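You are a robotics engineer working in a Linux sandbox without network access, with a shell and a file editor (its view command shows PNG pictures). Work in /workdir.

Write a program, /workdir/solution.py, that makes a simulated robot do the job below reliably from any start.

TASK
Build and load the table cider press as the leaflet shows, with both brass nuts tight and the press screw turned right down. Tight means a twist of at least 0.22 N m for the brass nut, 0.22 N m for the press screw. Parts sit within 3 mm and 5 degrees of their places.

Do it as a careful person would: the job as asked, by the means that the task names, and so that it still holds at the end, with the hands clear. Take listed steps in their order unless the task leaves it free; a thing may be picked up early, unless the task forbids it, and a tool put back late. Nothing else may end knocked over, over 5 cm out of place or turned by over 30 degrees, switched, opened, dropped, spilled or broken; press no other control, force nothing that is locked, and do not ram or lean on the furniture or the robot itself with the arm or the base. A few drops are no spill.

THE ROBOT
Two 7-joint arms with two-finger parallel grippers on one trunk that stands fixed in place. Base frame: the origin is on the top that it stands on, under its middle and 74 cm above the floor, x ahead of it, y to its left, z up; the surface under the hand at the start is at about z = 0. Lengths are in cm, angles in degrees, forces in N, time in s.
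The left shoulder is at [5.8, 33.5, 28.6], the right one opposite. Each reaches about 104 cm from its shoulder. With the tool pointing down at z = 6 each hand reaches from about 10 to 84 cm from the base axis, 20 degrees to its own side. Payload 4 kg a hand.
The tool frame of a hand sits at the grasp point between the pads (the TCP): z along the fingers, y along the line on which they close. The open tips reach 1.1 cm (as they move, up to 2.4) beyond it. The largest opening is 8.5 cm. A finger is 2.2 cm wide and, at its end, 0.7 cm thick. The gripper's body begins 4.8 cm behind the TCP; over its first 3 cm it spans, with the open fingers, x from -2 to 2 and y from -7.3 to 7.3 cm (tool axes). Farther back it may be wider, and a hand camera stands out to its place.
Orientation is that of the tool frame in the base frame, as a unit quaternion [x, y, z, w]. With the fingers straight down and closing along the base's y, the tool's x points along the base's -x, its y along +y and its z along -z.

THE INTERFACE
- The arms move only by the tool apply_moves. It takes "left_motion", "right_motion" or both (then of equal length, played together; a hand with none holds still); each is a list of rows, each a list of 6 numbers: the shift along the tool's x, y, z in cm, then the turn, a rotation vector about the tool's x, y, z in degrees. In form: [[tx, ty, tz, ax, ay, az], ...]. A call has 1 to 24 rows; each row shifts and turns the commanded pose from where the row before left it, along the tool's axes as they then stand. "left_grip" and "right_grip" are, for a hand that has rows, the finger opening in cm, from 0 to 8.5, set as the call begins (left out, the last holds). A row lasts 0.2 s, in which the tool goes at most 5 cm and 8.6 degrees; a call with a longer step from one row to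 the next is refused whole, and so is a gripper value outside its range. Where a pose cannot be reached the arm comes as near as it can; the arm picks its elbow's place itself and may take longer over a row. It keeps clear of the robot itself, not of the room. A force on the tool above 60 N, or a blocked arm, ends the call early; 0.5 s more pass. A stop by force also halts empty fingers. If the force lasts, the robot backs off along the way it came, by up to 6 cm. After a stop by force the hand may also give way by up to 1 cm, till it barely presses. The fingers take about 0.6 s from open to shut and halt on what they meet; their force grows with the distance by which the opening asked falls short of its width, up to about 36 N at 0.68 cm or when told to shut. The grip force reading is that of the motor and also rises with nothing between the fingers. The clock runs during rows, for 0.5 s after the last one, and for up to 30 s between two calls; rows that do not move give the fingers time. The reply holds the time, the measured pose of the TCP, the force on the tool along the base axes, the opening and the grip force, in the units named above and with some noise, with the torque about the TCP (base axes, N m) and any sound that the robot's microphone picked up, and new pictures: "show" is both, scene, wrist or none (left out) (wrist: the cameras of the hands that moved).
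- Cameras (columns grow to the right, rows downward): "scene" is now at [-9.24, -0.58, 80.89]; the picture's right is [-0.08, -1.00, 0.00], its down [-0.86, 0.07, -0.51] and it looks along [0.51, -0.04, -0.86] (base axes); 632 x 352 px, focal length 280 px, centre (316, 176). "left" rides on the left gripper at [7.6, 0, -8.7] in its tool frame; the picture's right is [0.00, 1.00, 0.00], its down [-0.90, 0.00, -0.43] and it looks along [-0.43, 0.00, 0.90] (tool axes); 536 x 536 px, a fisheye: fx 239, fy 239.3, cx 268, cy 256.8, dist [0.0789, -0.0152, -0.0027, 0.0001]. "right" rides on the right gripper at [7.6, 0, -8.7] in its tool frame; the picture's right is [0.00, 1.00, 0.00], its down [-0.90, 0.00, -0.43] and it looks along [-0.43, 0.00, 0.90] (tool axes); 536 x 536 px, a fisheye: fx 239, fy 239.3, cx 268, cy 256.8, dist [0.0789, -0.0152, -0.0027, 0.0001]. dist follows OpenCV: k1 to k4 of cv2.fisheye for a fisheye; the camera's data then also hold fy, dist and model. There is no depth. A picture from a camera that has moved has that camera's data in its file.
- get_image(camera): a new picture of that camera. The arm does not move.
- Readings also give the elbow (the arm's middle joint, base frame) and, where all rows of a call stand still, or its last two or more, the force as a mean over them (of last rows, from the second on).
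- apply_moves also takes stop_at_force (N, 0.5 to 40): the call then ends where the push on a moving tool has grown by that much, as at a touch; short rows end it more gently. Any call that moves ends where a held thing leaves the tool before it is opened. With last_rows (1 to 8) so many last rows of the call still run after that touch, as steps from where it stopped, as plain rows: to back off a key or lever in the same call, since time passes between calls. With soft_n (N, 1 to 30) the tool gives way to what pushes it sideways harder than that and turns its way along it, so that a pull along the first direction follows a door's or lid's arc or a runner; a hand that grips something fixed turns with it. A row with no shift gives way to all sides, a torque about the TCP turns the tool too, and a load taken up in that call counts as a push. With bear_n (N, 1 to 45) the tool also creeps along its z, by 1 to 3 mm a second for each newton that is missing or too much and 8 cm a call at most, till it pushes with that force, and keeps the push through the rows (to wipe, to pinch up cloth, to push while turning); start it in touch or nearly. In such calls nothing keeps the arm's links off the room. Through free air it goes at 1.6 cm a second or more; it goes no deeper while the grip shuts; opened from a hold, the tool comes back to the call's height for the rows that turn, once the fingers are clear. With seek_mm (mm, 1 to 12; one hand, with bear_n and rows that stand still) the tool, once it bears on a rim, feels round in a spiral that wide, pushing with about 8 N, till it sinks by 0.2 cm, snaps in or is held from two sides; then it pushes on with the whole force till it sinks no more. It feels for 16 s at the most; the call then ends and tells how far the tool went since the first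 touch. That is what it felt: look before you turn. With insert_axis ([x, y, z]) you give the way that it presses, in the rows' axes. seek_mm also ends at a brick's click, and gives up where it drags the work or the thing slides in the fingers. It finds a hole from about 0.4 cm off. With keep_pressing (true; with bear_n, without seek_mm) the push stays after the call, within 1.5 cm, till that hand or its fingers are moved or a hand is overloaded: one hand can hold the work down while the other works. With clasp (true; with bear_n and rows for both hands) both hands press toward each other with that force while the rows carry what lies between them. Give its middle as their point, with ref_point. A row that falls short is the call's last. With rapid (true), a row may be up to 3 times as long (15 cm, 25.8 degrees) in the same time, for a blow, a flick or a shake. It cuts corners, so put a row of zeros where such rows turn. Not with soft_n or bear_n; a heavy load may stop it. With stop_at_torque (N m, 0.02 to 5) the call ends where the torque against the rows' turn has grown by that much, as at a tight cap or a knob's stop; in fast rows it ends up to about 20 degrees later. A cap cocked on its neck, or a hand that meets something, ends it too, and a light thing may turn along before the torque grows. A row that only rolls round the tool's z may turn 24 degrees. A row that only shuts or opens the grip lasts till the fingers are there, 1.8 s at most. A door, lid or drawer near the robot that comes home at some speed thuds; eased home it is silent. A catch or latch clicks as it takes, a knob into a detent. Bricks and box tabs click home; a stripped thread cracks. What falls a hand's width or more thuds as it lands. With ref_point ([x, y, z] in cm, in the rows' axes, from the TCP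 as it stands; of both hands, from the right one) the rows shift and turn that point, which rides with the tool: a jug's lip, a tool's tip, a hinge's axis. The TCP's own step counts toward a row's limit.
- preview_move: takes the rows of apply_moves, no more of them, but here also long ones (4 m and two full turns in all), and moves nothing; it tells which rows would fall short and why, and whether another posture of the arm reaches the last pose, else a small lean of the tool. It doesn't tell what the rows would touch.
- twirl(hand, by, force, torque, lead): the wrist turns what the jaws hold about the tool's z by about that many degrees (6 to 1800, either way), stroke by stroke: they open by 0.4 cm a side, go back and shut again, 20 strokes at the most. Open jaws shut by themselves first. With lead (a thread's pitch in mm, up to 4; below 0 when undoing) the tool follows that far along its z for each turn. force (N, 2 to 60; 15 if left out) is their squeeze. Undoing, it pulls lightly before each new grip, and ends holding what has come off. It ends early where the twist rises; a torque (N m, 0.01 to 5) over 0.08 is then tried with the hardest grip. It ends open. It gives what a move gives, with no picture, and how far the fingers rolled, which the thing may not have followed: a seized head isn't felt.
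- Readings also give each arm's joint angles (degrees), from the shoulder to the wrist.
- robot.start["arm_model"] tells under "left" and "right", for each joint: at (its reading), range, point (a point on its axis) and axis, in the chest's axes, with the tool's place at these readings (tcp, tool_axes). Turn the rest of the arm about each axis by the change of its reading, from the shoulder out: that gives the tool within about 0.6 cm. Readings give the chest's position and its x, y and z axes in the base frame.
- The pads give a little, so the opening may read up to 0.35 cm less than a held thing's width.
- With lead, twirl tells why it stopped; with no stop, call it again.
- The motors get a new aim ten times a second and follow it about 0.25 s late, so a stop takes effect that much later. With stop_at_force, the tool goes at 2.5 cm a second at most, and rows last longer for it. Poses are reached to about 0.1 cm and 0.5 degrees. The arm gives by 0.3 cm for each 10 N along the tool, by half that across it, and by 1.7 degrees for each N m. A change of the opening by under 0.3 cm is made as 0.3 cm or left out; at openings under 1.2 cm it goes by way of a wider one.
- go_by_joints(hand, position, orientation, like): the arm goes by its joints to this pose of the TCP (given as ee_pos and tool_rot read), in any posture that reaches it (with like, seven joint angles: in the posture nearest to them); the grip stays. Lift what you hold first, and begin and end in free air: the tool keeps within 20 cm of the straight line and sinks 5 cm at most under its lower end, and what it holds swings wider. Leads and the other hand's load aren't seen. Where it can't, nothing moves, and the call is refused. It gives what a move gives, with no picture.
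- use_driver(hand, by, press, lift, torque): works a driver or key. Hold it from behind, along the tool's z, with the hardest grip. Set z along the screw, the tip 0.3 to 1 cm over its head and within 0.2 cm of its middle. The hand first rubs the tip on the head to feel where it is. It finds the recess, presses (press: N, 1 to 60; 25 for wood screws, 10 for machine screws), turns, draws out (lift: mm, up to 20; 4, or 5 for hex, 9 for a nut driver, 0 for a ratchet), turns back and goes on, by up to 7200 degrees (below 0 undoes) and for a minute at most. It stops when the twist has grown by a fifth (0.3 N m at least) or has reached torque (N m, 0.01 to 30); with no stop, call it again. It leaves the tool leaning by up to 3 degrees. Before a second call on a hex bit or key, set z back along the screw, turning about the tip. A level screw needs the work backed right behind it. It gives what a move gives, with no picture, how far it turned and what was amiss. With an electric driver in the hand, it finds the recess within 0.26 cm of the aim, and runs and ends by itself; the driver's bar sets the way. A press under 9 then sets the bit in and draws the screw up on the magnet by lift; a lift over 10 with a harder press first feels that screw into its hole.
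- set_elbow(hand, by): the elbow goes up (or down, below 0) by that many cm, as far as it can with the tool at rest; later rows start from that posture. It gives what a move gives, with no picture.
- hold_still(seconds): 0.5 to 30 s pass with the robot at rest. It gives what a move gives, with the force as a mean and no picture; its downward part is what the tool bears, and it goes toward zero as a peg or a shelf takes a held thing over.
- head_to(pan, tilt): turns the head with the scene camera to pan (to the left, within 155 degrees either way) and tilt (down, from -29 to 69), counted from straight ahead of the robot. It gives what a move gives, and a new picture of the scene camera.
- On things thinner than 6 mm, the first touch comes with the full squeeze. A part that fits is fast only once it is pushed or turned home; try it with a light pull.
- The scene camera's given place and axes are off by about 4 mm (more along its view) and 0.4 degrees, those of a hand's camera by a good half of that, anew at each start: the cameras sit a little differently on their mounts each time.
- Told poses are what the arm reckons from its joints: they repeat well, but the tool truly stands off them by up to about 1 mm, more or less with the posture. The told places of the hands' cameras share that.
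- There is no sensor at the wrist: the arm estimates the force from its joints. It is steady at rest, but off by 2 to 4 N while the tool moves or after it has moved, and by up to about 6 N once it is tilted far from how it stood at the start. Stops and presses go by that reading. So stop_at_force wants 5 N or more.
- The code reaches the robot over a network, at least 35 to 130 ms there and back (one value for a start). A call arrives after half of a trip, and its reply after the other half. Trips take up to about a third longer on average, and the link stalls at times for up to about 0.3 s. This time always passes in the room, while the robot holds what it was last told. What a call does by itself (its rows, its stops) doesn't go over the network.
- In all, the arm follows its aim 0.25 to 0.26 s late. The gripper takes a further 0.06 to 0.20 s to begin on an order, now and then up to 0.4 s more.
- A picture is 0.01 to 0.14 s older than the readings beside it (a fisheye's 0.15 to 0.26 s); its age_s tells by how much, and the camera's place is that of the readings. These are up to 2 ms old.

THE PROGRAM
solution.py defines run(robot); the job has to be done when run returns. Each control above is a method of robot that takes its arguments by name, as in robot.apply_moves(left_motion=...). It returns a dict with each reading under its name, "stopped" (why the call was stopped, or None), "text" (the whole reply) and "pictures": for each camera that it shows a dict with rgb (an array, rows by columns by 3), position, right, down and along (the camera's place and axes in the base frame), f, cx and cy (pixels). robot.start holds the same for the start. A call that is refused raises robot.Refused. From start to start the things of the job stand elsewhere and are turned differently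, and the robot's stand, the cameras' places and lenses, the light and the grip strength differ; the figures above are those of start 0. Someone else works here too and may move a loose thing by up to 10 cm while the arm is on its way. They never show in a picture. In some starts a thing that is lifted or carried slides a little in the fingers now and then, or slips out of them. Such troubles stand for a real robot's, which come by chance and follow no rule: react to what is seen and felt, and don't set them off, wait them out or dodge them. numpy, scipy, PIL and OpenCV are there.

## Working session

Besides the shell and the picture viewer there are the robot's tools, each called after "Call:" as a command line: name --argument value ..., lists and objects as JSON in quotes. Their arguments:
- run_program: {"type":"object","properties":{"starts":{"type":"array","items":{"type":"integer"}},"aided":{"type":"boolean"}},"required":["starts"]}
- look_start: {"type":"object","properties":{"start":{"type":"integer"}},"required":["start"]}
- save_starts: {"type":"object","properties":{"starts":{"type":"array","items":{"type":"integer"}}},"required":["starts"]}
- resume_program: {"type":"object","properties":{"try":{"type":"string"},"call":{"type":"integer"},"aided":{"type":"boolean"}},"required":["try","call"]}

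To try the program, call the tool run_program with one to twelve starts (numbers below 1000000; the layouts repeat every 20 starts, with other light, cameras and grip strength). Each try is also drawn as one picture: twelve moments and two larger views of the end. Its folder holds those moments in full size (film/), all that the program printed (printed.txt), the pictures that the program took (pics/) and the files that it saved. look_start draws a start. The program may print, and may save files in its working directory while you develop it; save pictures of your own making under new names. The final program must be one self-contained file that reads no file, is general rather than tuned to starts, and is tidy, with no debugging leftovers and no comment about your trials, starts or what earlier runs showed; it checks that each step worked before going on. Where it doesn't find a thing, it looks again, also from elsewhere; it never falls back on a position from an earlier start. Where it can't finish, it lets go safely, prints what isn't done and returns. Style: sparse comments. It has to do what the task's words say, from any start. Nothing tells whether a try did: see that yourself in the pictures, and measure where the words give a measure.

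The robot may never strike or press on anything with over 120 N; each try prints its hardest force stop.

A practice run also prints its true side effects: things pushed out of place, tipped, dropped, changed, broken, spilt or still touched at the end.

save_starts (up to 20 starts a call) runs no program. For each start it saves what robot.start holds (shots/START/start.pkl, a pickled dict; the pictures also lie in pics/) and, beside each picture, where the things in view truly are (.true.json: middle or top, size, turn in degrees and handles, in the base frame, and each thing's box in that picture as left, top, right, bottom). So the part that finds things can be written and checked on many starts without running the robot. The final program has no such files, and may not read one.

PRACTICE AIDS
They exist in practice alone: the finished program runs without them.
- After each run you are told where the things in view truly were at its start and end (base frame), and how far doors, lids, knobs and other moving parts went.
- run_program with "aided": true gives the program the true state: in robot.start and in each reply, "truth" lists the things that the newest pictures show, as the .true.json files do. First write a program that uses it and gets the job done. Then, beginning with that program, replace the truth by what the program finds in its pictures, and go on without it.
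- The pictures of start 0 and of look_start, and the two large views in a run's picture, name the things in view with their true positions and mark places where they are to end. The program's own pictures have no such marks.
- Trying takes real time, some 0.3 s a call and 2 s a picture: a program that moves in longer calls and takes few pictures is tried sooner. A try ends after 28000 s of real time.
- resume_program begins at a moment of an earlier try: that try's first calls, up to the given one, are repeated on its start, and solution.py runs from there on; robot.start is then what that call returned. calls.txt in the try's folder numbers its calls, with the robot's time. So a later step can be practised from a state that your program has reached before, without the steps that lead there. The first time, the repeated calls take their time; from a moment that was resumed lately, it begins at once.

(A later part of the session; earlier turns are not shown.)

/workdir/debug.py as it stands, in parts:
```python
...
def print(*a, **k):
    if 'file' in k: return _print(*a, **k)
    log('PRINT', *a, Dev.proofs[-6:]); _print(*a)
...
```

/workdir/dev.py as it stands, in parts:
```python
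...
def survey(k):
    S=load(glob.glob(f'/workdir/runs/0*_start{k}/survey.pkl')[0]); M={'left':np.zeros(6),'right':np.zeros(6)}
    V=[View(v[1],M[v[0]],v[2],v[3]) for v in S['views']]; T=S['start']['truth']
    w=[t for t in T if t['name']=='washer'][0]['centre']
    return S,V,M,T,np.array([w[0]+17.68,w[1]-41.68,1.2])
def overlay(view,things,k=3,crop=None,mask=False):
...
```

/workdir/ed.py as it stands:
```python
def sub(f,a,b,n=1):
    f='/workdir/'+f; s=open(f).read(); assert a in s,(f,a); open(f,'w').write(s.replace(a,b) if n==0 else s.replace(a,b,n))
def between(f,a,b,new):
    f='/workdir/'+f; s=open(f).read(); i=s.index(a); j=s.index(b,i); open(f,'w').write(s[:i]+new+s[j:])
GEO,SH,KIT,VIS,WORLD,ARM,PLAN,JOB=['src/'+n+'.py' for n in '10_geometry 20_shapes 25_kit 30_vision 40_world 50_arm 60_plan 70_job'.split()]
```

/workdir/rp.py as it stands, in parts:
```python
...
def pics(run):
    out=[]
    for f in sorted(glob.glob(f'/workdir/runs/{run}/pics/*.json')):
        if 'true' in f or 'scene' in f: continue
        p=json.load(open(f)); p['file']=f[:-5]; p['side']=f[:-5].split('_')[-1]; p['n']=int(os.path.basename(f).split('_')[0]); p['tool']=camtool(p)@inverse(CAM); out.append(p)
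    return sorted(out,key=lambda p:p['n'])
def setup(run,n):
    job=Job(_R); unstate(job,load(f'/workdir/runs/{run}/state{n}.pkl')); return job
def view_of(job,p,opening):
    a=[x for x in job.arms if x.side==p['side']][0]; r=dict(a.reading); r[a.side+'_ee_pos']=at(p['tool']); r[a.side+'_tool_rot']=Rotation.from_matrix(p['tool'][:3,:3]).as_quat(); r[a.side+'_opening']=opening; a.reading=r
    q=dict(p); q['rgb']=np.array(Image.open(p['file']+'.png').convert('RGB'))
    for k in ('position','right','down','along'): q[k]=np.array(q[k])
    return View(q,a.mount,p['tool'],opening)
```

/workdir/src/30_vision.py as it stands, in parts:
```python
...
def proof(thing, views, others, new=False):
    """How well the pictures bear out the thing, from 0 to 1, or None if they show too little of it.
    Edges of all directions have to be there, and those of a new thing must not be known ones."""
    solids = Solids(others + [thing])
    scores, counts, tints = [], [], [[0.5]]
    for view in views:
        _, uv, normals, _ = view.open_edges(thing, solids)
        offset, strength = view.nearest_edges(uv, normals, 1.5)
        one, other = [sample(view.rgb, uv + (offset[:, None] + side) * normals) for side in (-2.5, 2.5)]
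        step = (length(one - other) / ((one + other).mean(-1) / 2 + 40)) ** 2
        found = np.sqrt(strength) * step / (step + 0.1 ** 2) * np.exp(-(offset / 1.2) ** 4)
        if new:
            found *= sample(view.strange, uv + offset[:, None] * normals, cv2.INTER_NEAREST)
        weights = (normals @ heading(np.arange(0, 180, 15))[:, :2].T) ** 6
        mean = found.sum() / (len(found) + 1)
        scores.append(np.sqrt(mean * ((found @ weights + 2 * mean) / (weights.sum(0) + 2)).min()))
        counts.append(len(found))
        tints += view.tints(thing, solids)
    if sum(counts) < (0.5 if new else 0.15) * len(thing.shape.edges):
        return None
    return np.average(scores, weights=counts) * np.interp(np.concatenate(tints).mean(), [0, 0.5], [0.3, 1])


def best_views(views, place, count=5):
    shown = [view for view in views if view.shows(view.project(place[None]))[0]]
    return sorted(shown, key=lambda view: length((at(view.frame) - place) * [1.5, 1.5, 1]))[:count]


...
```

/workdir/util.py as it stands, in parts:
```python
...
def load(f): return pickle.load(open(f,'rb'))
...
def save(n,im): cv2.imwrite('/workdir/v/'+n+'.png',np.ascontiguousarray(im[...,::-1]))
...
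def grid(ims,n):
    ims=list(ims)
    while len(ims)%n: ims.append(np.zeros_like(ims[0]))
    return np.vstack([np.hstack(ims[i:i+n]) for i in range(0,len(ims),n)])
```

```bash
cd /workdir; grep -h "twirl\|track" runs/015_start45/log.txt runs/014*/log.txt | cut -c1-330; grep -h twirl runs/015_start38/log.txt | tail -4; tail -22 runs/015_start38/calls.txt | cut -c1-200; ls runs/015_start38/film; python3 -c "
from dev import *
S=survey(20)[0]['start']
for s in ('left','right'): print(S['arm_model'][s]['range'],S['arm_model'][s]['axis'][6])"
```

```text
[606 1184]  track brass nut [34.98 -0.34 20.07  0.    0.   -0.  ] moved [0.05 0.04 0.17] score 0.74 base [ 42.71  -8.14   1.2    0.    -0.   134.6 ]
[610 1242]    call twirl {'by': 720, 'lead': 1.25, 'torque': 0.4} [34.98 -0.39 22.58] F [1.7, 0.6, 1.4] T [-0.3, 0.33, 0.09] o 4.52 j7 -92.1  ['fingers rolled: 720.0', 'strokes: 5']
[611 1305]    call twirl {'by': 720, 'lead': 1.25, 'torque': 0.4} [34.92 -0.38 22.43] F [0.0, 1.7, 1.4] T [-0.27, 0.33, 0.0] o 4.52 j7 -92.7  ['fingers rolled: 720.0', 'strokes: 6']
[612 1368]    call twirl {'by': 720, 'lead': 1.25, 'torque': 0.4} [34.9  -0.39 22.2 ] F [-1.3, 1.5, 0.5] T [-0.32, 0.05, 0.05] o 4.52 j7 -92.6  ['fingers rolled: 720.0', 'strokes: 6']
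[613 1381]    call twirl {'by': 720, 'lead': 1.25, 'torque': 0.4} [34.91 -0.38 22.21] F [-0.4, 1.4, 2.4] T [-0.39, 0.06, 0.02] o 4.52 j7 -113.1 the twist at the wrist rose to the torque asked for ['fingers rolled: 11.0', 'strokes: 2']
[614 1393]    call twirl {'by': 720, 'lead': 1.25, 'torque': 0.4} [34.93 -0.38 22.21] F [-0.2, 1.3, 1.5] T [-0.17, 0.07, -0.05] o 4.52 j7 -115.6 the twist at the wrist rose to the torque asked for ['fingers rolled: 1.0', 'strokes: 2']
[621 1410]  track brass nut [ 34.96  -0.35  19.22   0.     0.   -26.01] moved [-0.02 -0.01 -0.85] score 0.6 base [ 42.77  -8.14   1.2    0.    -0.   134.96]
[626 1422]  track brass nut [ 50.52 -15.91  20.02  -0.     0.   -43.97] moved [0.12 0.05 0.12] score 0.76 base [ 42.72  -8.12   1.2    0.     0.   135.04]
[630 1477]    call twirl {'by': 720, 'lead': 1.25, 'torque': 0.4} [ 50.52 -15.94  22.62] F [0.0, 2.8, 2.1] T [-0.51, 0.24, 0.11] o 4.52 j7 -58.1  ['fingers rolled: 720.0', 'strokes: 5']
[631 1538]    call twirl {'by': 720, 'lead': 1.25, 'torque': 0.4} [ 50.46 -15.94  22.47] F [1.4, 0.9, 1.8] T [-0.06, 0.28, -0.14] o 4.52 j7 -56.6  ['fingers rolled: 720.0', 'strokes: 6']
[632 1600]    call twirl {'by': 720, 'lead': 1.25, 'torque': 0.4} [ 50.46 -15.94  22.24] F [0.4, 1.7, 1.8] T [-0.29, 0.12, 0.09] o 4.52 j7 -56.7  ['fingers rolled: 720.0', 'strokes: 6']
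[633 1612]    call twirl {'by': 720, 'lead': 1.25, 'torque': 0.4} [ 50.46 -15.91  22.22] F [-0.3, 1.4, 3.4] T [-0.42, -0.05, 0.04] o 4.52 j7 -78.2 the twist at the wrist rose to the torque asked for ['fingers rolled: 11.0', 'strokes: 2']
[634 1624]    call twirl {'by': 720, 'lead': 1.25, 'torque': 0.4} [ 50.49 -15.95  22.21] F [-0.5, 2.2, 2.0] T [-0.39, -0.02, 0.0] o 4.52 j7 -80.3 the twist at the wrist rose to the torque asked for ['fingers rolled: 1.0', 'strokes: 2']
[640 1640]  track brass nut [ 50.51 -15.91  19.28   0.     0.   -10.73] moved [-0.01 -0.01 -0.74] score 0.71 base [ 42.66  -8.09   1.2    0.     0.   134.83]
[670 1699]  track press screw [ 42.58  -8.05  15.19   0.     0.   116.64] moved [-0.06 -0.08  0.19] score 0.79 base [ 42.66  -8.09   1.2    0.     0.   134.96]
[674 1756]    call twirl {'by': 720, 'lead': 1.7, 'torque': 0.4} [42.6  -8.09 24.57] F [-0.1, 2.2, 2.7] T [-0.5, -0.03, 0.03] o 7.04 j7 -81.2  ['fingers rolled: 720.0', 'strokes: 5']
[675 1819]    call twirl {'by': 720, 'lead': 1.7, 'torque': 0.4} [42.61 -8.01 24.26] F [1.7, 1.2, 2.3] T [-0.33, 0.41, -0.17] o 7.04 j7 -80.9  ['fingers rolled: 720.0', 'strokes: 6']
[676 1890]    call twirl {'by': 720, 'lead': 1.7, 'torque': 0.4} [42.58 -8.07 23.97] F [0.2, 1.7, 1.0] T [-0.41, -0.01, 0.16] o 7.04 j7 -24.3  ['fingers rolled: 719.0', 'strokes: 6']
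[677 1902]    call twirl {'by': 720, 'lead': 1.7, 'torque': 0.4} [42.54 -8.05 23.98] F [2.2, 3.6, 1.3] T [-0.57, 0.55, 0.12] o 6.97 j7 -38.5 the twist at the wrist rose to the torque asked for ['fingers rolled: 1.0', 'strokes: 2']
[678 1913]    call twirl {'by': 720, 'lead': 1.7, 'torque': 0.4} [42.54 -8.05 23.95] F [1.6, 3.2, 3.6] T [-0.62, 0.34, 0.15] o 6.88 j7 -38.7 the twist at the wrist rose to the torque asked for ['fingers rolled: 0.0', 'strokes: 2']
[684 1928]  track press screw [ 42.6   -8.04  14.19   0.     0.   117.7 ] moved [ 0.01  0.01 -0.99] score 0.79 base [ 42.58  -8.12   1.2    0.     0.   134.89]
[465 847]  track brass nut [34.92 -0.37 19.98  0.    0.   15.49] moved [ 0.08 -0.12  0.08] score 0.69 base [ 42.68  -8.04   1.2    0.    -0.   134.5 ]
[469 904]    call twirl {'by': 720, 'lead': 1.25, 'torque': 0.33} [34.96 -0.34 22.54] F [0.1, 1.0, 0.6] T [-0.05, 0.0, -0.18] o 4.5 j7 -81.0  ['fingers rolled: 720.0', 'strokes: 5']
[470 967]    call twirl {'by': 720, 'lead': 1.25, 'torque': 0.33} [34.94 -0.32 22.24] F [0.2, 0.2, 1.4] T [0.02, 0.09, -0.11] o 4.5 j7 -81.8  ['fingers rolled: 720.0', 'strokes: 6']
[471 1031]    call twirl {'by': 720, 'lead': 1.25, 'torque': 0.33} [34.92 -0.34 21.88] F [-0.7, 1.0, 1.7] T [-0.12, -0.07, -0.19] o 4.5 j7 -80.5  ['fingers rolled: 720.0', 'strokes: 6']
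[472 1043]    call twirl {'by': 720, 'lead': 1.25, 'torque': 0.33} [34.92 -0.33 21.85] F [-0.5, -0.6, 0.7] T [0.23, -0.03, -0.2] o 4.5 j7 -99.4 the twist at the wrist rose to the torque asked for ['fingers rolled: 11.0', 'strokes: 2']
[479 1060]  track brass nut [34.91 -0.39 19.12  0.    0.   -4.73] moved [-0.01 -0.02 -0.86] score 0.65 base [ 42.71  -8.19   1.2    0.    -0.   134.93]
[484 1071]  track brass nut [ 50.47 -15.92  19.93   0.     0.   -29.47] moved [0.04 0.08 0.03] score 0.75 base [ 42.7   -8.22   1.2    0.    -0.   134.94]
[488 1127]    call twirl {'by': 720, 'lead': 1.25, 'torque': 0.1} [ 50.49 -15.97  22.44] F [1.2, -0.5, -0.1] T [0.19, 0.2, -0.14] o 4.5 j7 -94.3  ['fingers rolled: 720.0', 'strokes: 5']
[489 1188]    call twirl {'by': 720, 'lead': 1.25, 'torque': 0.1} [ 50.5  -15.88  22.22] F [-0.7, -0.4, 1.4] T [0.17, -0.16, -0.06] o 4.5 j7 -93.9  ['fingers rolled: 720.0', 'strokes: 6']
[490 1258]    call twirl {'by': 720, 'lead': 1.25, 'torque': 0.1} [ 50.48 -15.97  22.04] F [1.5, 0.5, 0.4] T [-0.06, 0.22, -0.1] o 4.5 j7 -40.1 the twist at the wrist rose to the torque asked for ['fingers rolled: 688.0', 'strokes: 7']
[496 1272]  track brass nut [ 50.47 -15.94  19.16   0.     0.   -30.75] moved [-0.   -0.02 -0.78] score 0.71 base [ 42.68  -8.08   1.2    0.    -0.   134.68]
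[500 1281]  track brass nut [ 50.49 -15.92  19.19   0.     0.   -31.16] moved [0.02 0.02 0.04] score 0.7 base [ 42.7   -8.07   1.2    0.    -0.   134.57]
[504 1298]    call twirl {'by': 720, 'lead': 1.25, 'torque': 0.2} [ 50.49 -15.99  22.  ] F [-0.8, 1.4, 2.1] T [-0.07, -0.1, -0.15] o 4.5 j7 52.1 the twist at the wrist rose to the torque asked for ['fingers rolled: 10.0', 'strokes: 2']
[510 1310]  track brass nut [ 50.46 -15.92  19.17   0.     0.   -45.48] moved [-0.03  0.   -0.03] score 0.7 base [ 42.68  -8.16   1.2    0.    -0.   135.07]
[514 1318]  track brass nut [ 50.47 -15.94  19.12   0.     0.   -44.39] moved [ 0.01 -0.02 -0.05] score 0.67 base [ 42.64  -8.18   1.2    0.    -0.   135.  ]
[518 1335]    call twirl {'by': 720, 'lead': 1.25, 'torque': 0.3} [ 50.46 -15.93  21.81] F [1.7, -0.2, 1.9] T [0.12, 0.34, -0.1] o 4.5 j7 103.5 the twist at the wrist rose to the torque asked for ['fingers rolled: 1.0', 'strokes: 2']
[524 1347]  track brass nut [ 50.5  -15.93  19.15   0.     0.   -46.97] moved [0.02 0.01 0.04] score 0.71 base [ 42.66  -8.14   1.2    0.    -0.   135.16]
[528 1356]  track brass nut [ 50.47 -15.94  19.16   0.     0.   -48.11] moved [-0.02 -0.01  0.  ] score 0.73 base [ 42.66  -8.18   1.2    0.    -0.   135.05]
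[532 1372]    call twirl {'by': 720, 'lead': 1.25, 'torque': 0.4} [ 50.47 -15.93  21.82] F [0.4, -0.6, 2.6] T [0.07, 0.12, -0.11] o 4.5 j7 100.2 the twist at the wrist rose to the torque asked for ['fingers rolled: 1.0', 'strokes: 2']
[538 1384]  track brass nut [ 50.49 -15.93  19.18   0.     0.   -50.93] moved [0.02 0.02 0.02] score 0.71 base [ 42.65  -8.16   1.2    0.    -0.   135.02]
[564 1439]  track press screw [ 42.65  -8.24  15.08   0.    -0.   119.09] moved [-0.   -0.03  0.08] score 0.78 base [ 42.69  -8.2    1.2    0.    -0.   135.  ]
[568 1495]    call twirl {'by': 720, 'lead': 1.5, 'torque': 0.33} [42.72 -8.32 24.43] F [-0.3, -0.9, 2.4] T [0.23, 0.02, -0.07] o 7.04 j7 -79.3  ['fingers rolled: 720.0', 'strokes: 5']
[569 1559]    call twirl {'by': 720, 'lead': 1.5, 'torque': 0.33} [42.68 -8.25 24.23] F [0.7, 0.3, 0.9] T [0.04, 0.09, -0.19] o 7.04 j7 -78.7  ['fingers rolled: 720.0', 'strokes: 6']
[570 1630]    call twirl {'by': 720, 'lead': 1.5, 'torque': 0.33} [42.7  -8.29 23.99] F [1.2, 0.3, -0.2] T [0.02, 0.21, -0.25] o 7.04 j7 -19.5 the twist at the wrist rose to the torque asked for ['fingers rolled: 688.0', 'strokes: 7']
[577 1646]  track press screw [ 42.67  -8.26  14.01   0.    -0.   122.96] moved [ 0.02 -0.02 -1.07] score 0.73 base [ 42.61  -8.13   1.2    0.    -0.   134.74]
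[664 1733]    call twirl {'by': 720, 'lead': 1.7, 'torque': 0.4} [46.29 -4.57 24.2 ] F [-0.4, -1.7, 1.2] T [0.14, 0.03, -0.14] o 7.0 j7 -93.2  ['fingers rolled: 720.0', 'strokes: 6']
[665 1794]    call twirl {'by': 720, 'lead': 1.7, 'torque': 0.4} [47.94 -5.65 23.15] F [-2.5, -2.0, 1.6] T [0.39, -0.25, -0.18] o 7.0 j7 -175.3  ['fingers rolled: 597.0', 'strokes: 7']
[666 1836]    call twirl {'by': 720, 'lead': 1.7, 'torque': 0.4} [45.6  -3.99 23.09] F [-1.8, -2.7, 0.5] T [0.33, -0.08, 0.14] o 8.48 j7 -35.2 the twist at the wrist rose to the torque asked for ['fingers rolled: 173.0', 'strokes: 4']
[667 1848]    call twirl {'by': 720, 'lead': 1.7, 'torque': 0.4} [45.59 -3.92 23.16] F [-1.2, -2.7, 1.0] T [0.24, 0.04, -0.02] o 6.84 j7 -41.6 the twist at the wrist rose to the torque asked for ['fingers rolled: 2.0', 'strokes: 2']
654 1601.2 s apply_moves
655 1606.6 s apply_moves
656 1608.8 s apply_moves
657 1609.9 s apply_moves
658 1615.3 s apply_moves
659 1616.4 s apply_moves
660 1618.3 s apply_moves
661 1619.7 s apply_moves
662 1621.3 s apply_moves
663 1672.3 s twirl
664 1732.7 s twirl
665 1793.9 s twirl
666 1836.0 s twirl
667 1847.6 s twirl
668 1848.6 s apply_moves
669 1850.0 s apply_moves
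670 1854.9 s apply_moves
671 1855.9 s apply_moves
672 1861.3 s apply_moves
673 1863.0 s set_elbow
674 1864.0 s apply_moves
675 1867.8 s apply_moves
00_0s.png
01_48s.png
02_82s.png
03_181s.png
04_256s.png
05_399s.png
06_558s.png
07_817s.png
08_958s.png
09_1198s.png
10_1488s.png
11_1868s.png
[[-175.0, 175.0], [-126.0, 126.0], [-175.0, 175.0], [2.0, 145.0], [-175.0, 175.0], [-117.0, 117.0], [-175.0, 175.0]] [0.0013, 0.0001, -1.0]
[[-175.0, 175.0], [-126.0, 126.0], [-175.0, 175.0], [2.0, 145.0], [-175.0, 175.0], [-117.0, 117.0], [-175.0, 175.0]] [0.0011, 0.0007, 1.0]
```

View /workdir/runs/015_start38/film.png

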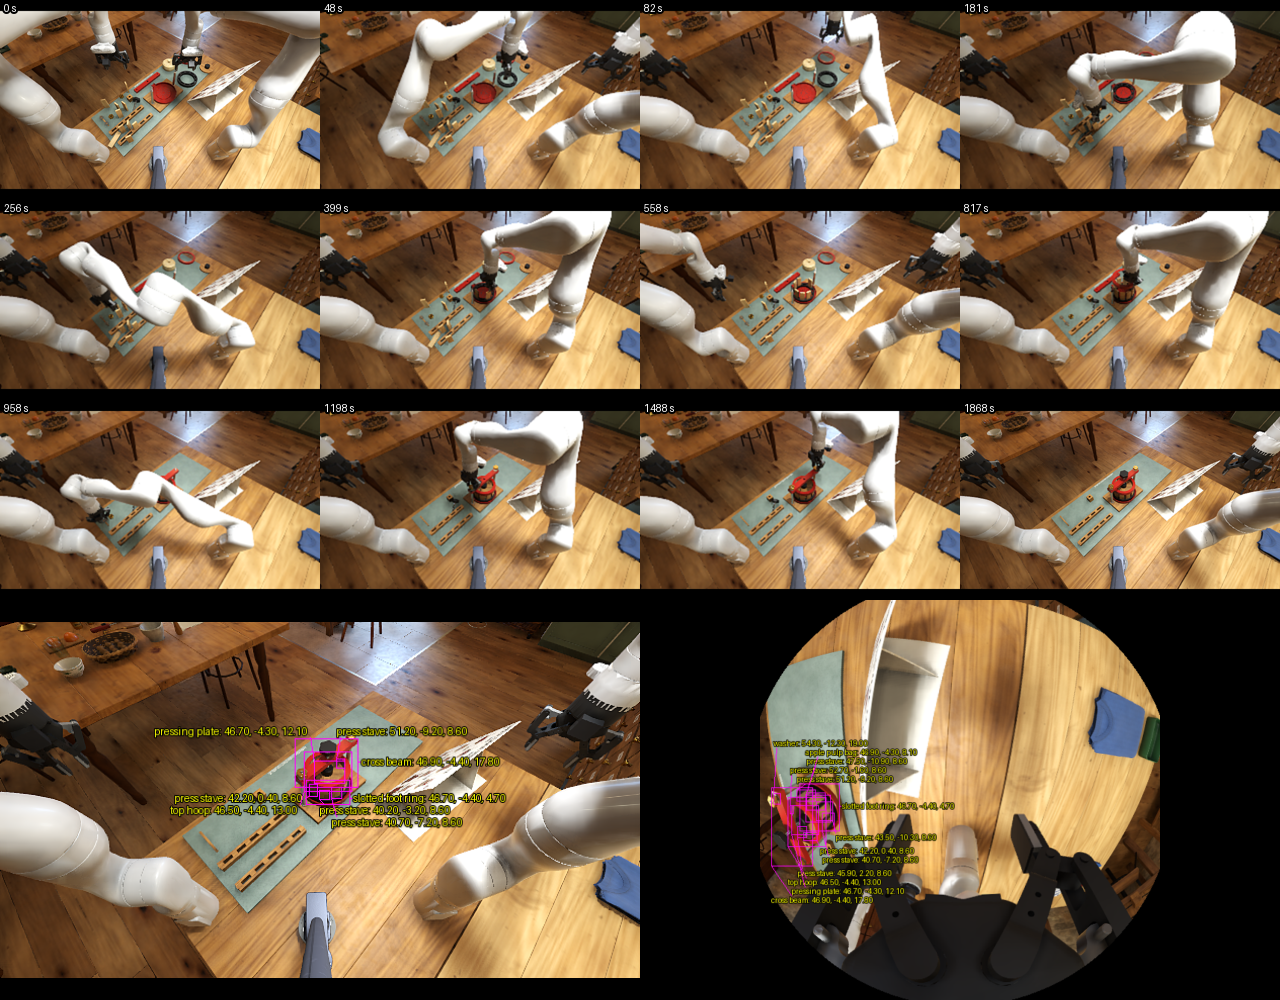

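```bash
cd /workdir; for s in 39 41 44; do echo == $s; sed -n '/SURVEY/,/BRING/p' runs/015_start$s/log.txt | grep -v "base\|mat\|ring\|hoop\|bag\|plate\|beam" | cut -c1-100 | tr -s ' ' | tr '\n' ';'; echo; done; grep -h "sight\|call apply\|seated" runs/015_start45/log.txt | cut -c1-200 | head -70
```

```text
== 39
[41 84] SURVEY [array([-0.06, 0.01, -0.06, 0.01, -0.05, -0.01]), array([0.04, 0.12, 0.12, 0.07, 0.; rack [24.4 16.4 2.2] 0.52 ; rack [29.9 23.7 2.2] 0.49 ; stave [17.3 18.9 6.2] 0.59 ; stave [22.7 24.2 6.2] 0.61 ; stave [29.4 17.3 6.2] 0.64 ; stave [34.2 35.2 6.2] 0.80 ; stave [19.2 29.1 6.2] 0.70 ; stave [29.1 8.3 6.2] 0.56 ; stave [27.1 31. 6.2] 0.57 ; stave [31.5 27.3 6.2] 0.66 ; stave [27.1 -5.6 0.4] 0.63 ; stave [13.4 7.1 0.5] 0.60 ; screw holder [46.3 23. 3.2] 0.79 ; brass nut [40.2 29. 2.1] 0.76 ; brass nut [40.4 37.3 2.1] 0.60 ; washer [32.1 40.7 2.2] 0.53 ; washer [ 37.2 -57.9 0.2] 0.52 ; press screw [35.9 21.1 4. ] 0.44 ;
== 41
[41 84] SURVEY [array([ 0.06, 0.06, -0.12, -0.02, -0.05, -0.03]), array([ 0.14, -0.05, -0.34, -0.14; rack [23.5 17.5 2.2] 0.50 ; rack [29.9 23.8 2.2] 0.49 ; stave [43.8 28.6 6.2] 0.61 ; stave [39.7 40.5 6.2] 0.68 ; stave [48.2 29. 6.2] 0.54 ; stave [39.4 18.9 6.2] 0.57 ; stave [26.8 27. 6.2] 0.58 ; stave [32.7 29.6 6.2] 0.69 ; stave [19.3 29.3 6.2] 0.55 ; stave [21.7 23.8 6.2] 0.47 ; stave [26.6 18.7 6.2] 0.47 ; brass nut [37.6 28.7 2.1] 0.78 ; brass nut [35.3 33.9 2.1] 0.76 ; washer [32.2 40.7 2.2] 0.57 ; washer [27.9 36.4 2.2] 0.48 ; press screw [46.3 23. 5.8] 0.42 ;
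== 44
[40 85] SURVEY [array([-0.05, 0.19, -0.35, -0.09, 0.04, 0.02]), array([-0.02, 0.15, 0.13, -0.23; rack [23.7 16. 2.2] 0.67 ; rack [17.4 9.6 2.2] 0.58 ; stave [26. 21.3 6.2] 0.75 ; stave [31.2 34.3 6.2] 0.61 ; stave [ 7.9 11.5 6.2] 0.59 ; stave [14.3 7.5 6.2] 0.65 ; stave [16.9 10.1 6.2] 0.58 ; stave [13. 22.4 6.2] 0.68 ; stave [16.9 15.2 6.2] 0.64 ; stave [ 9.7 17.4 6.2] 0.56 ; stave [37.2 24.2 6.2] 0.68 ; stave [15.1 -6.1 0.4] 0.63 ; screw holder [39.2 16. 3.2] 0.83 ; brass nut [28.3 27. 2.1] 0.73 ; brass nut [37.5 31.1 0.9] 0.40 18 ; washer [20.9 29.5 2.2] 0.61 ; washer [25.2 33.7 2.2] 0.55 ; press screw [42.3 18.4 2.9] 0.53 74;
[50 144]  sight hold [-0. -0.  0.] [-0. -0.  0.] seat [-0.01  0.12  0.  ] [0.5, 0.62, 0.59, 0.54, 0.18, 0.58] err [-0.07 -0.06  0.24] lean 0.2/2
[53 148]  sight hold [ 0. -0. -0.] [ 0. -0. -0.] seat [-0.   -0.08  0.  ] [0.5, 0.65, 0.62, 0.58, 0.17, 0.58] err [-0.07 -0.06  0.34] lean 0.2/2
[59 156]  seated [-0.09  0.    0.  ] [(' ring', 0.79)] err [-0.07 -0.   -0.03] lean 0.0/0
[110 248]  sight hold [-0. -0. -0.] [-0. -0.  0.] seat [-0.05 -0.02 -0.  ] [0.34, 0.23, 0.18, 0.16, 0.16, 0.79] err [-0.02 -0.01  0.04] lean 0.4/1
[113 255]  sight hold [ 0. -0. -0.] [-0.  0.  0.] seat [0.01 0.   0.  ] [0.4, 0.36, 0.17, 0.14, 0.23, 0.73] err [ 0.04 -0.02 -0.01] lean 0.2/0
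[119 263]  seated [0.02 0.04 0.  ] [('stave', 0.74)] err [0.03 0.01 0.  ] lean 0.2/0
[181 376]  sight hold [ 0. -0. -0.] [-0.  0.  0.] seat [ 0.01 -0.06 -0.  ] [0.66, 0.55, 0.44, 0.45, 0.37, 0.63] err [ 0.01 -0.04  0.04] lean 0.1/0
[184 382]  sight hold [ 0. -0.  0.] [-0. -0.  0.] seat [-0.02  0.01  0.  ] [0.76, 0.54, 0.74, 0.73, 0.51, 0.59] err [-0.02 -0.05 -0.02] lean 0.2/0
[187 388]    call apply_moves {'stop_at_force': 6.5} [38.05 -3.62 13.94] F [-1.0, -0.4, 2.7] T [0.23, -0.25, 0.06] o 3.01 j7 6.2 stopped in row 11 (left hand): the force on the tool changed by as muc 
[190 391]  seated [-0.01 -0.17  0.  ] [('stave', 0.74)] err [-0.   -0.12  0.  ] lean 0.3/0
[255 524]  sight hold [-0. -0.  0.] [ 0.  0. -0.] seat [ 0.1   0.08 -0.  ] [None, None, None, None, None, None, None, None, None, None, None, None, None, None, None, None, None, None, None, None, None
[258 530]  sight hold [-0.  0.  0.] [ 0. -0.  0.] seat [-0.    0.12  0.  ] [None, None, None, None, None, None, None, None, None, None, None, None, None, None, None, None, None, None, None, None, None
[261 534]    call apply_moves {'stop_at_force': 6.5} [49.59 -7.96 15.84] F [-3.4, 1.0, 1.2] T [0.12, -0.21, 0.54] o 0.88 j7 124.7 stopped in row 4 (left hand): the force on the tool changed by as much
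[262 535]    call apply_moves {'stop_at_force': 6.5} [49.59 -7.94 15.83] F [-2.3, 1.3, 1.9] T [0.14, -0.13, 0.38] o 0.88 j7 124.7 stopped in row 4 (left hand): the force on the tool changed by as much
[264 537]  sight hold [ 0.  0. -0.] [-0. -0.  0.] seat [-0. -0.  0.] [None, None, None, None, None, None, None, None, None, None, None, None, None, None, None, None, None, None, None, None, None, None
[267 541]    call apply_moves {'stop_at_force': 6.5} [49.57 -7.9  15.84] F [-2.6, 1.4, -0.2] T [-0.05, -0.25, 0.39] o 0.88 j7 124.7 stopped in row 5 (left hand): the force on the tool changed by as mu
[268 542]    call apply_moves {'stop_at_force': 6.5} [49.59 -7.88 15.84] F [-1.9, 1.6, -0.5] T [-0.04, -0.22, 0.32] o 0.88 j7 124.7 stopped in row 4 (left hand): the force on the tool changed by as mu
[269 560]    call apply_moves {'bear_n': 8, 'seek_mm': 5} [49.19 -8.27 15.52] F [0.4, -0.1, 8.6] T [0.05, -0.53, 0.38] o 0.92 j7 127.5  ['the left tool went since the first touch: [-0.4, -0.41, -0.29]
[270 561]    call apply_moves {'stop_at_force': 6.5} [49.26 -8.22 15.52] F [0.9, 0.5, 0.9] T [0.14, -0.07, 0.13] o 0.92 j7 127.7 stopped in row 3 (left hand): the force on the tool changed by as much 
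[272 563]  sight hold [-0. -0. -0.] [-0.  0.  0.] seat [ 0.04 -0.04  0.  ] [None, None, None, None, None, None, None, None, None, None, None, None, None, None, None, None, None, None, None, None, None
[278 572]  seated [-0.09 -0.01  0.  ] [('stave', 0.92)] err [0.07 0.07 0.  ] lean 0.5/180
[288 590]  sight hold [-0. -0.  0.] [0. 0. 0.] seat [-0.11 -0.06 -0.  ] [0.47, 0.34, 0.28, 0.22, 0.31, 0.83] err [ 0.05 -0.17 -0.01] lean 0.4/0
[291 596]  sight hold [-0. -0.  0.] [0. 0. 0.] seat [-0.01 -0.01 -0.  ] [0.42, 0.38, 0.31, 0.3, 0.53, 0.82] err [ 0.07 -0.18 -0.02] lean 0.4/0
[294 600]    call apply_moves {'stop_at_force': 6.5} [36.1  -7.32 16.31] F [-1.7, -1.1, 2.5] T [0.29, -0.26, 0.09] o 0.88 j7 51.8 stopped in row 5 (left hand): the force on the tool changed by as much
[295 601]    call apply_moves {'stop_at_force': 6.5} [36.08 -7.37 16.3 ] F [-1.7, -0.1, 1.8] T [0.15, -0.31, 0.04] o 0.88 j7 51.0 stopped in row 4 (left hand): the force on the tool changed by as much
[297 603]  sight hold [ 0. -0. -0.] [ 0.  0. -0.] seat [ 0.01  0.01 -0.  ] [0.5, 0.25, 0.33, 0.36, 0.53, 0.49, 0.52, 0.85] err [ 0.13 -0.2  -0.  ] lean 0.1/0
[303 612]  seated [0.02 0.03 0.  ] [('stave', 0.81)] err [-0.06 -0.19  0.  ] lean 0.4/0
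[324 655]  sight hold [-0.  0. -0.] [0. 0. 0.] seat [ 0.01  0.11 -0.  ] [0.35, 0.36, 0.25, 0.2, 0.28, 0.79] err [ 0.03 -0.04  0.01] lean 0.0/0
[327 661]  sight hold [ 0.  0. -0.] [ 0. -0.  0.] seat [ 0.02 -0.    0.  ] [0.46, 0.37, 0.34, 0.27, 0.63, 0.84] err [ 0.03 -0.04 -0.03] lean 0.0/0
[330 665]    call apply_moves {'stop_at_force': 6.5} [ 36.76 -11.2   16.17] F [0.4, -0.3, 1.2] T [-0.13, -0.09, 0.03] o 0.88 j7 12.5 stopped in row 5 (left hand): the force on the tool changed by as m
[334 672]  seated [0.07 0.03 0.  ] [('stave', 0.8)] err [ 0.02 -0.23  0.  ] lean 0.1/0
[346 700]  sight hold [-0.  0. -0.] [ 0.  0. -0.] seat [ 0.01  0.2  -0.  ] [0.28, 0.23, 0.24, 0.19, 0.12, 0.28, 0.22, 0.83] err [-0.05 -0.03 -0.04] lean 0.5/1
[349 706]  sight hold [-0.  0. -0.] [0. 0. 0.] seat [ 0.02 -0.03 -0.  ] [0.28, 0.26, 0.21, 0.13, 0.22, 0.33, 0.39, 0.85] err [-0.05 -0.05 -0.01] lean 0.5/0
[355 716]  seated [-0.02  0.03  0.  ] [('stave', 0.89)] err [-0.04  0.02  0.  ] lean 0.0/0
[375 753]  sight hold [ 0. -0. -0.] [-0. -0.  0.] seat [-0.05  0.04 -0.  ] [0.59, 0.48, 0.34, 0.49, 0.56, 0.78] err [-0.05 -0.01  0.01] lean 0.3/0
[378 759]  sight hold [ 0. -0. -0.] [0. 0. 0.] seat [ 0.01 -0.03  0.  ] [0.63, 0.55, 0.53, 0.39, 0.52, 0.83] err [-0.12 -0.04 -0.03] lean 0.2/0
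[384 768]  seated [ 0.03 -0.02  0.  ] [('stave', 0.87)] err [-0.08 -0.01  0.  ] lean 0.4/0
[394 787]  sight hold [ 0. -0. -0.] [-0. -0. -0.] seat [-0.01  0.09 -0.  ] [0.51, 0.6, 0.34, 0.24, 0.16, 0.85] err [-0.05 -0.   -0.03] lean 0.1/0
[397 793]  sight hold [0. 0. 0.] [ 0.  0. -0.] seat [ 0.04 -0.04  0.  ] [0.51, 0.22, 0.17, 0.18, 0.18, 0.79] err [-0.04 -0.04 -0.03] lean 0.2/0
[403 802]  seated [-0.01 -0.02  0.  ] [('stave', 0.72)] err [ 0.03 -0.01  0.  ] lean 0.1/0
[413 823]  sight hold [-0.  0.  0.] [-0.  0.  0.] seat [-0.01  0.   -0.  ] [0.53, 0.55, 0.26, 0.35, 0.33, 0.7] err [-0.09 -0.04  0.3 ] lean 0.6/1
[416 829]  sight hold [ 0.  0. -0.] [ 0. -0. -0.] seat [-0.01  0.    0.  ] [0.62, 0.56, 0.82, 0.62, 0.59, 0.76] err [-0.03  0.03  0.21] lean 0.2/0
[419 834]    call apply_moves {'stop_at_force': 6.5} [ 39.66 -14.01  14.32] F [0.3, 1.7, 1.3] T [-0.31, 0.26, 0.04] o 0.88 j7 -37.2 stopped in row 11 (right hand): the force on the tool changed by as 
[420 836]    call apply_moves {'stop_at_force': 6.5} [ 39.62 -14.05  14.31] F [-0.2, 1.8, 1.3] T [-0.1, 0.15, 0.07] o 0.88 j7 -37.3 stopped in row 2 (right hand): the force on the tool changed by as m
[423 840]  seated [-0.01 -0.01  0.  ] [('stave', 0.75)] err [-0.08  0.01  0.  ] lean 0.3/0
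[435 867]  sight hold [-0.  0.  0.] [ 0. -0. -0.] seat [-0.02 -0.14 -0.  ] [0.52, 0.22, 0.19, 0.23, 0.16, 0.72] err [ 0.02 -0.07 -0.04] lean 0.4/0
[438 873]  sight hold [-0.  0. -0.] [0. 0. 0.] seat [ 0.01 -0.03 -0.  ] [0.55, 0.23, 0.24, 0.2, 0.16, 0.79] err [-0.01 -0.12  0.01] lean 0.2/0
[444 882]  seated [ 0.13  0.03 -0.  ] [('stave', 0.55)] err [ 0.09 -0.12 -0.  ] lean 1.0/0
[457 916]  sight hold [-0. -0.  0.] [ 0.  0. -0.] seat [-0.03  0.16  0.  ] [0.66, 0.46, 0.23, 0.2, 0.26, 0.63] err [-0.02  0.02 -0.07] lean 0.4/0
[460 919]  sight hold [ 0. -0. -0.] [0. 0. 0.] seat [-0.02  0.01  0.  ] [0.68, 0.43, 0.26, 0.25, 0.24, 0.7] err [-0.13 -0.   -0.03] lean 0.0/0
[466 928]  seated [-0.02 -0.08 -0.  ] [(' hoop', 0.73)] err [-0.12  0.03 -0.02] lean 0.0/0
[476 948]  sight hold [-0.  0. -0.] [-0. -0.  0.] seat [-0.05  0.13 -0.  ] [0.5, 0.29, 0.32, 0.23, 0.19, 0.66] err [-0.06  0.04  0.02] lean 0.4/0
[479 952]  sight hold [-0. -0.  0.] [ 0.  0. -0.] seat [-0.03 -0.   -0.  ] [0.48, 0.36, 0.32, 0.26, 0.28, 0.67] err [-0.13  0.01 -0.02] lean 0.1/0
[483 964]    call apply_moves {'stop_at_force': 6.5} [42.74 -8.23 12.96] F [1.9, 0.1, -0.8] T [-0.01, 0.31, 0.23] o 2.2 j7 -42.4 stopped in row 18 (right hand): the force on the tool changed by as mu 
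[486 968]  seated [ 0.09 -0.02  0.  ] [('p bag', 0.45)] err [-0.12 -0.03 -0.  ] lean 0.0/0
[497 991]  sight hold [0. 0. 0.] [ 0. -0.  0.] seat [ 0.11 -0.13  0.  ] [0.66, 0.35, 0.24, 0.23, 0.21, 0.74] err [-0.08 -0.03 -0.04] lean 0.1/0
[500 995]  sight hold [ 0. -0. -0.] [-0. -0.  0.] seat [ 0.   -0.01  0.  ] [0.7, 0.38, 0.29, 0.25, 0.21, 0.75] err [-0.13  0.02  0.06] lean 0.2/0
[506 1005]  seated [ 0.06 -0.04 -0.  ] [('plate', 0.7)] err [-0.03 -0.03 -0.  ] lean 0.0/0
[516 1023]  sight hold [ 0. -0. -0.] [ 0.  0. -0.] seat [-0.02  0.06 -0.  ] [0.64, 0.52, 0.25, 0.19, 0.14, None] err [-0.01  0.02  0.13] lean 0.3/1
[519 1027]  sight hold [-0. -0.  0.] [0. 0. 0.] seat [-0.01  0.07 -0.  ] [0.67, 0.52, 0.2, 0.2, 0.14, None] err [-0.07  0.    0.12] lean 0.2/0
[522 1034]    call apply_moves {'stop_at_force': 6.5} [42.68 -8.1  19.55] F [0.9, 1.3, -1.4] T [-0.34, 0.25, 0.19] o 3.4 j7 -71.9 stopped in row 20 (right hand): the force on the tool changed by as mu
[525 1038]  seated [0.05 0.07 0.  ] [('beam', 0.65)] err [-0.08  0.09 -0.  ] lean 0.0/0
[535 1060]  sight hold [ 0. -0.  0.] [-0.  0. -0.] seat [ 0.16 -0.07  0.  ] [0.65, 0.42, 0.38, 0.09, 0.13, 0.63] err [  9.52 -33.97  22.72] lean 0.1/0
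[538 1064]  sight hold [0. 0. 0.] [0. 0. 0.] seat [0.06 0.   0.  ] [0.54, 0.24, 0.04, 0.07, 0.08, 0.66] err [  9.82 -34.02  20.31] lean 0.4/0
[544 1072]  seated [-0.01  0.01 -0.  ] [('asher', 0.73)] err [  9.84 -34.01  16.8 ] lean 0.0/0
[554 1094]  sight hold [0. 0. 0.] [ 0.  0. -0.] seat [-0.01  0.09 -0.  ] [0.57, 0.39, 0.3, 0.09, 0.08, 0.65] err [-0.06  0.02 -0.04] lean 0.3/1
[557 1098]  sight hold [-0. -0. -0.] [0. 0. 0.] seat [-0.02 -0.03  0.  ] [0.65, 0.4, 0.21, 0.04, 0.07, 0.63] err [-0.07  0.03 -0.01] lean 0.1/0
[563 1107]  seated [-0.1   0.05  0.  ] [('asher', 0.85)] err [-0.13  0.02 -0.  ] lean 0.0/0
[573 1128]  sight hold [ 0. -0. -0.] [-0. -0. -0.] seat [ 0.1   0.07 -0.  ] [0.81, 0.2, 0.09, 0.19, 0.31, 0.58] 
[576 1132]  sight hold [-0. -0. -0.] [-0.  0.  0.] seat [-0.05 -0.05 -0.  ] [0.73, 0.66, 0.07, 0.18, 0.23, 0.61] 
```

```bash
cd /workdir; export OMP_NUM_THREADS=1; python3 - <<'E'
from ed import *
sub(VIS,"if sum(counts) < (0.5 if new else 0.15) * len(thing.shape.edges):","if sum(counts) < 0.09 * len(thing.shape.edges) * (len(views) if new else 1):")
E
cat >> rp.py <<'E'
def first_state(run): return min(int(os.path.basename(f)[5:-4]) for f in glob.glob(f'/workdir/runs/{run}/state*.pkl'))
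def survey_views(run,n=16):
    job=setup(run,first_state(run)); P=[p for p in pics(run) if p['n']>0][:n]
    return job,[view_of(job,p,8.5) for p in P]
def truth0(run):
    f=sorted(glob.glob(f'/workdir/runs/{run}/pics/*scene*.true.json'))
    return json.load(open(f[0])) if f else None
E
cat > s1.py <<'E'
from rp import *
import sys
rows=[]
for run,place in (('015_start39',(27.9,36.4,2.2)),('015_start39',(37.2,-57.9,.2)),('015_start41',(25.8,24.8,8)),('015_start44',(37.5,31.1,1))):
    job,V=survey_views(run); W=job.world; place=np.array(place)
    rows+= [overlay(v,W.things,3,(place,260)) for v in (best_views(V,place)+V[:5])[:5]]
save(grid(rows,5))
E
python3 s1.py; ls runs/015_start39/pics | head -8; cat util.py
```

```text
000_left.json
000_left.png
000_right.json
000_right.png
000_scene.json
000_scene.png
005_right.json
005_right.png
import numpy as np, cv2, pickle
def load(f): return pickle.load(open(f,'rb'))
def proj(p,P):
    d=np.asarray(P,float)-p['position']; x=d@p['right']; y=d@p['down']; z=d@p['along']
    if 'dist' not in p: return np.stack([x/z*p['f']+p['cx'],y/z*p['f']+p['cy']],-1)
    r=np.hypot(x,y)+1e-12; t=np.arctan2(r,z); k=p['dist']; t2=t*t
    td=t*(1+t2*(k[0]+t2*(k[1]+t2*(k[2]+t2*k[3]))))
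    return np.stack([x/r*td*p['f']+p['cx'],y/r*td*p['fy']+p['cy']],-1)
def flat(p,fov=90,n=1200):
    g=(np.arange(n)-n/2)/(n/2)*np.tan(np.radians(fov/2)); X,Y=np.meshgrid(g,g)
    P=p['position']+p['along']+X[...,None]*p['right']+Y[...,None]*p['down']
    uv=proj(p,P).astype('f4'); return cv2.remap(p['rgb'],uv[...,0],uv[...,1],cv2.INTER_CUBIC)
def save(n,im): cv2.imwrite('/workdir/v/'+n+'.png',np.ascontiguousarray(im[...,::-1]))
def rays(p,uv):
    uv=np.asarray(uv,float)
    if 'dist' not in p:
        d=p['along']+((uv[...,0]-p['cx'])/p['f'])[...,None]*p['right']+((uv[...,1]-p['cy'])/p['f'])[...,None]*p['down']
        return d/np.linalg.norm(d,axis=-1,keepdims=True)
    x=(uv[...,0]-p['cx'])/p['f']; y=(uv[...,1]-p['cy'])/p['fy']; td=np.hypot(x,y)+1e-12; t=td.copy(); k=p['dist']
    for _ in range(12):
        t2=t*t; t=td/(1+t2*(k[0]+t2*(k[1]+t2*(k[2]+t2*k[3]))))
    s=np.sin(t)/td
    return (x*s)[...,None]*p['right']+(y*s)[...,None]*p['down']+np.cos(t)[...,None]*p['along']
def hit(p,uv,z):
    d=rays(p,uv); return p['position']+d*((z-p['position'][2])/d[...,2])[...,None]
def tri(obs):
    M=np.zeros((3,3));b=np.zeros(3)
    for p,uv in obs:
        d=rays(p,uv); Q=np.eye(3)-np.outer(d,d); M+=Q; b+=Q@p['position']
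    X=np.linalg.solve(M,b); return X.round(2),[np.round(proj(p,X)-uv,1) for p,uv in obs]
def plane(p,o,ex,ey,w,h,s):
    X,Y=np.meshgrid((np.arange(int(w*s))+.5)/s-w/2,h/2-(np.arange(int(h*s))+.5)/s)
    P=np.asarray(o,float)+X[...,None]*np.asarray(ex,float)+Y[...,None]*np.asarray(ey,float)
    uv=proj(p,P).astype('f4'); return cv2.remap(p['rgb'],uv[...,0],uv[...,1],cv2.INTER_CUBIC)
def top(p,c,z,w,s,yaw=0,h=None):
    a=np.radians(yaw); return plane(p,[c[0],c[1],z],[np.cos(a),np.sin(a),0],[-np.sin(a),np.cos(a),0],w,h or w,s)
def grid(ims,n):
    ims=list(ims)
    while len(ims)%n: ims.append(np.zeros_like(ims[0]))
    return np.vstack([np.hstack(ims[i:i+n]) for i in range(0,len(ims),n)])Traceback (most recent call last):
  File "/workdir/s1.py", line 7, in <module>
    save(grid(rows,5))
    ~~~~^^^^^^^^^^^^^^
TypeError: save() missing 1 required positional argument: 'im'
```

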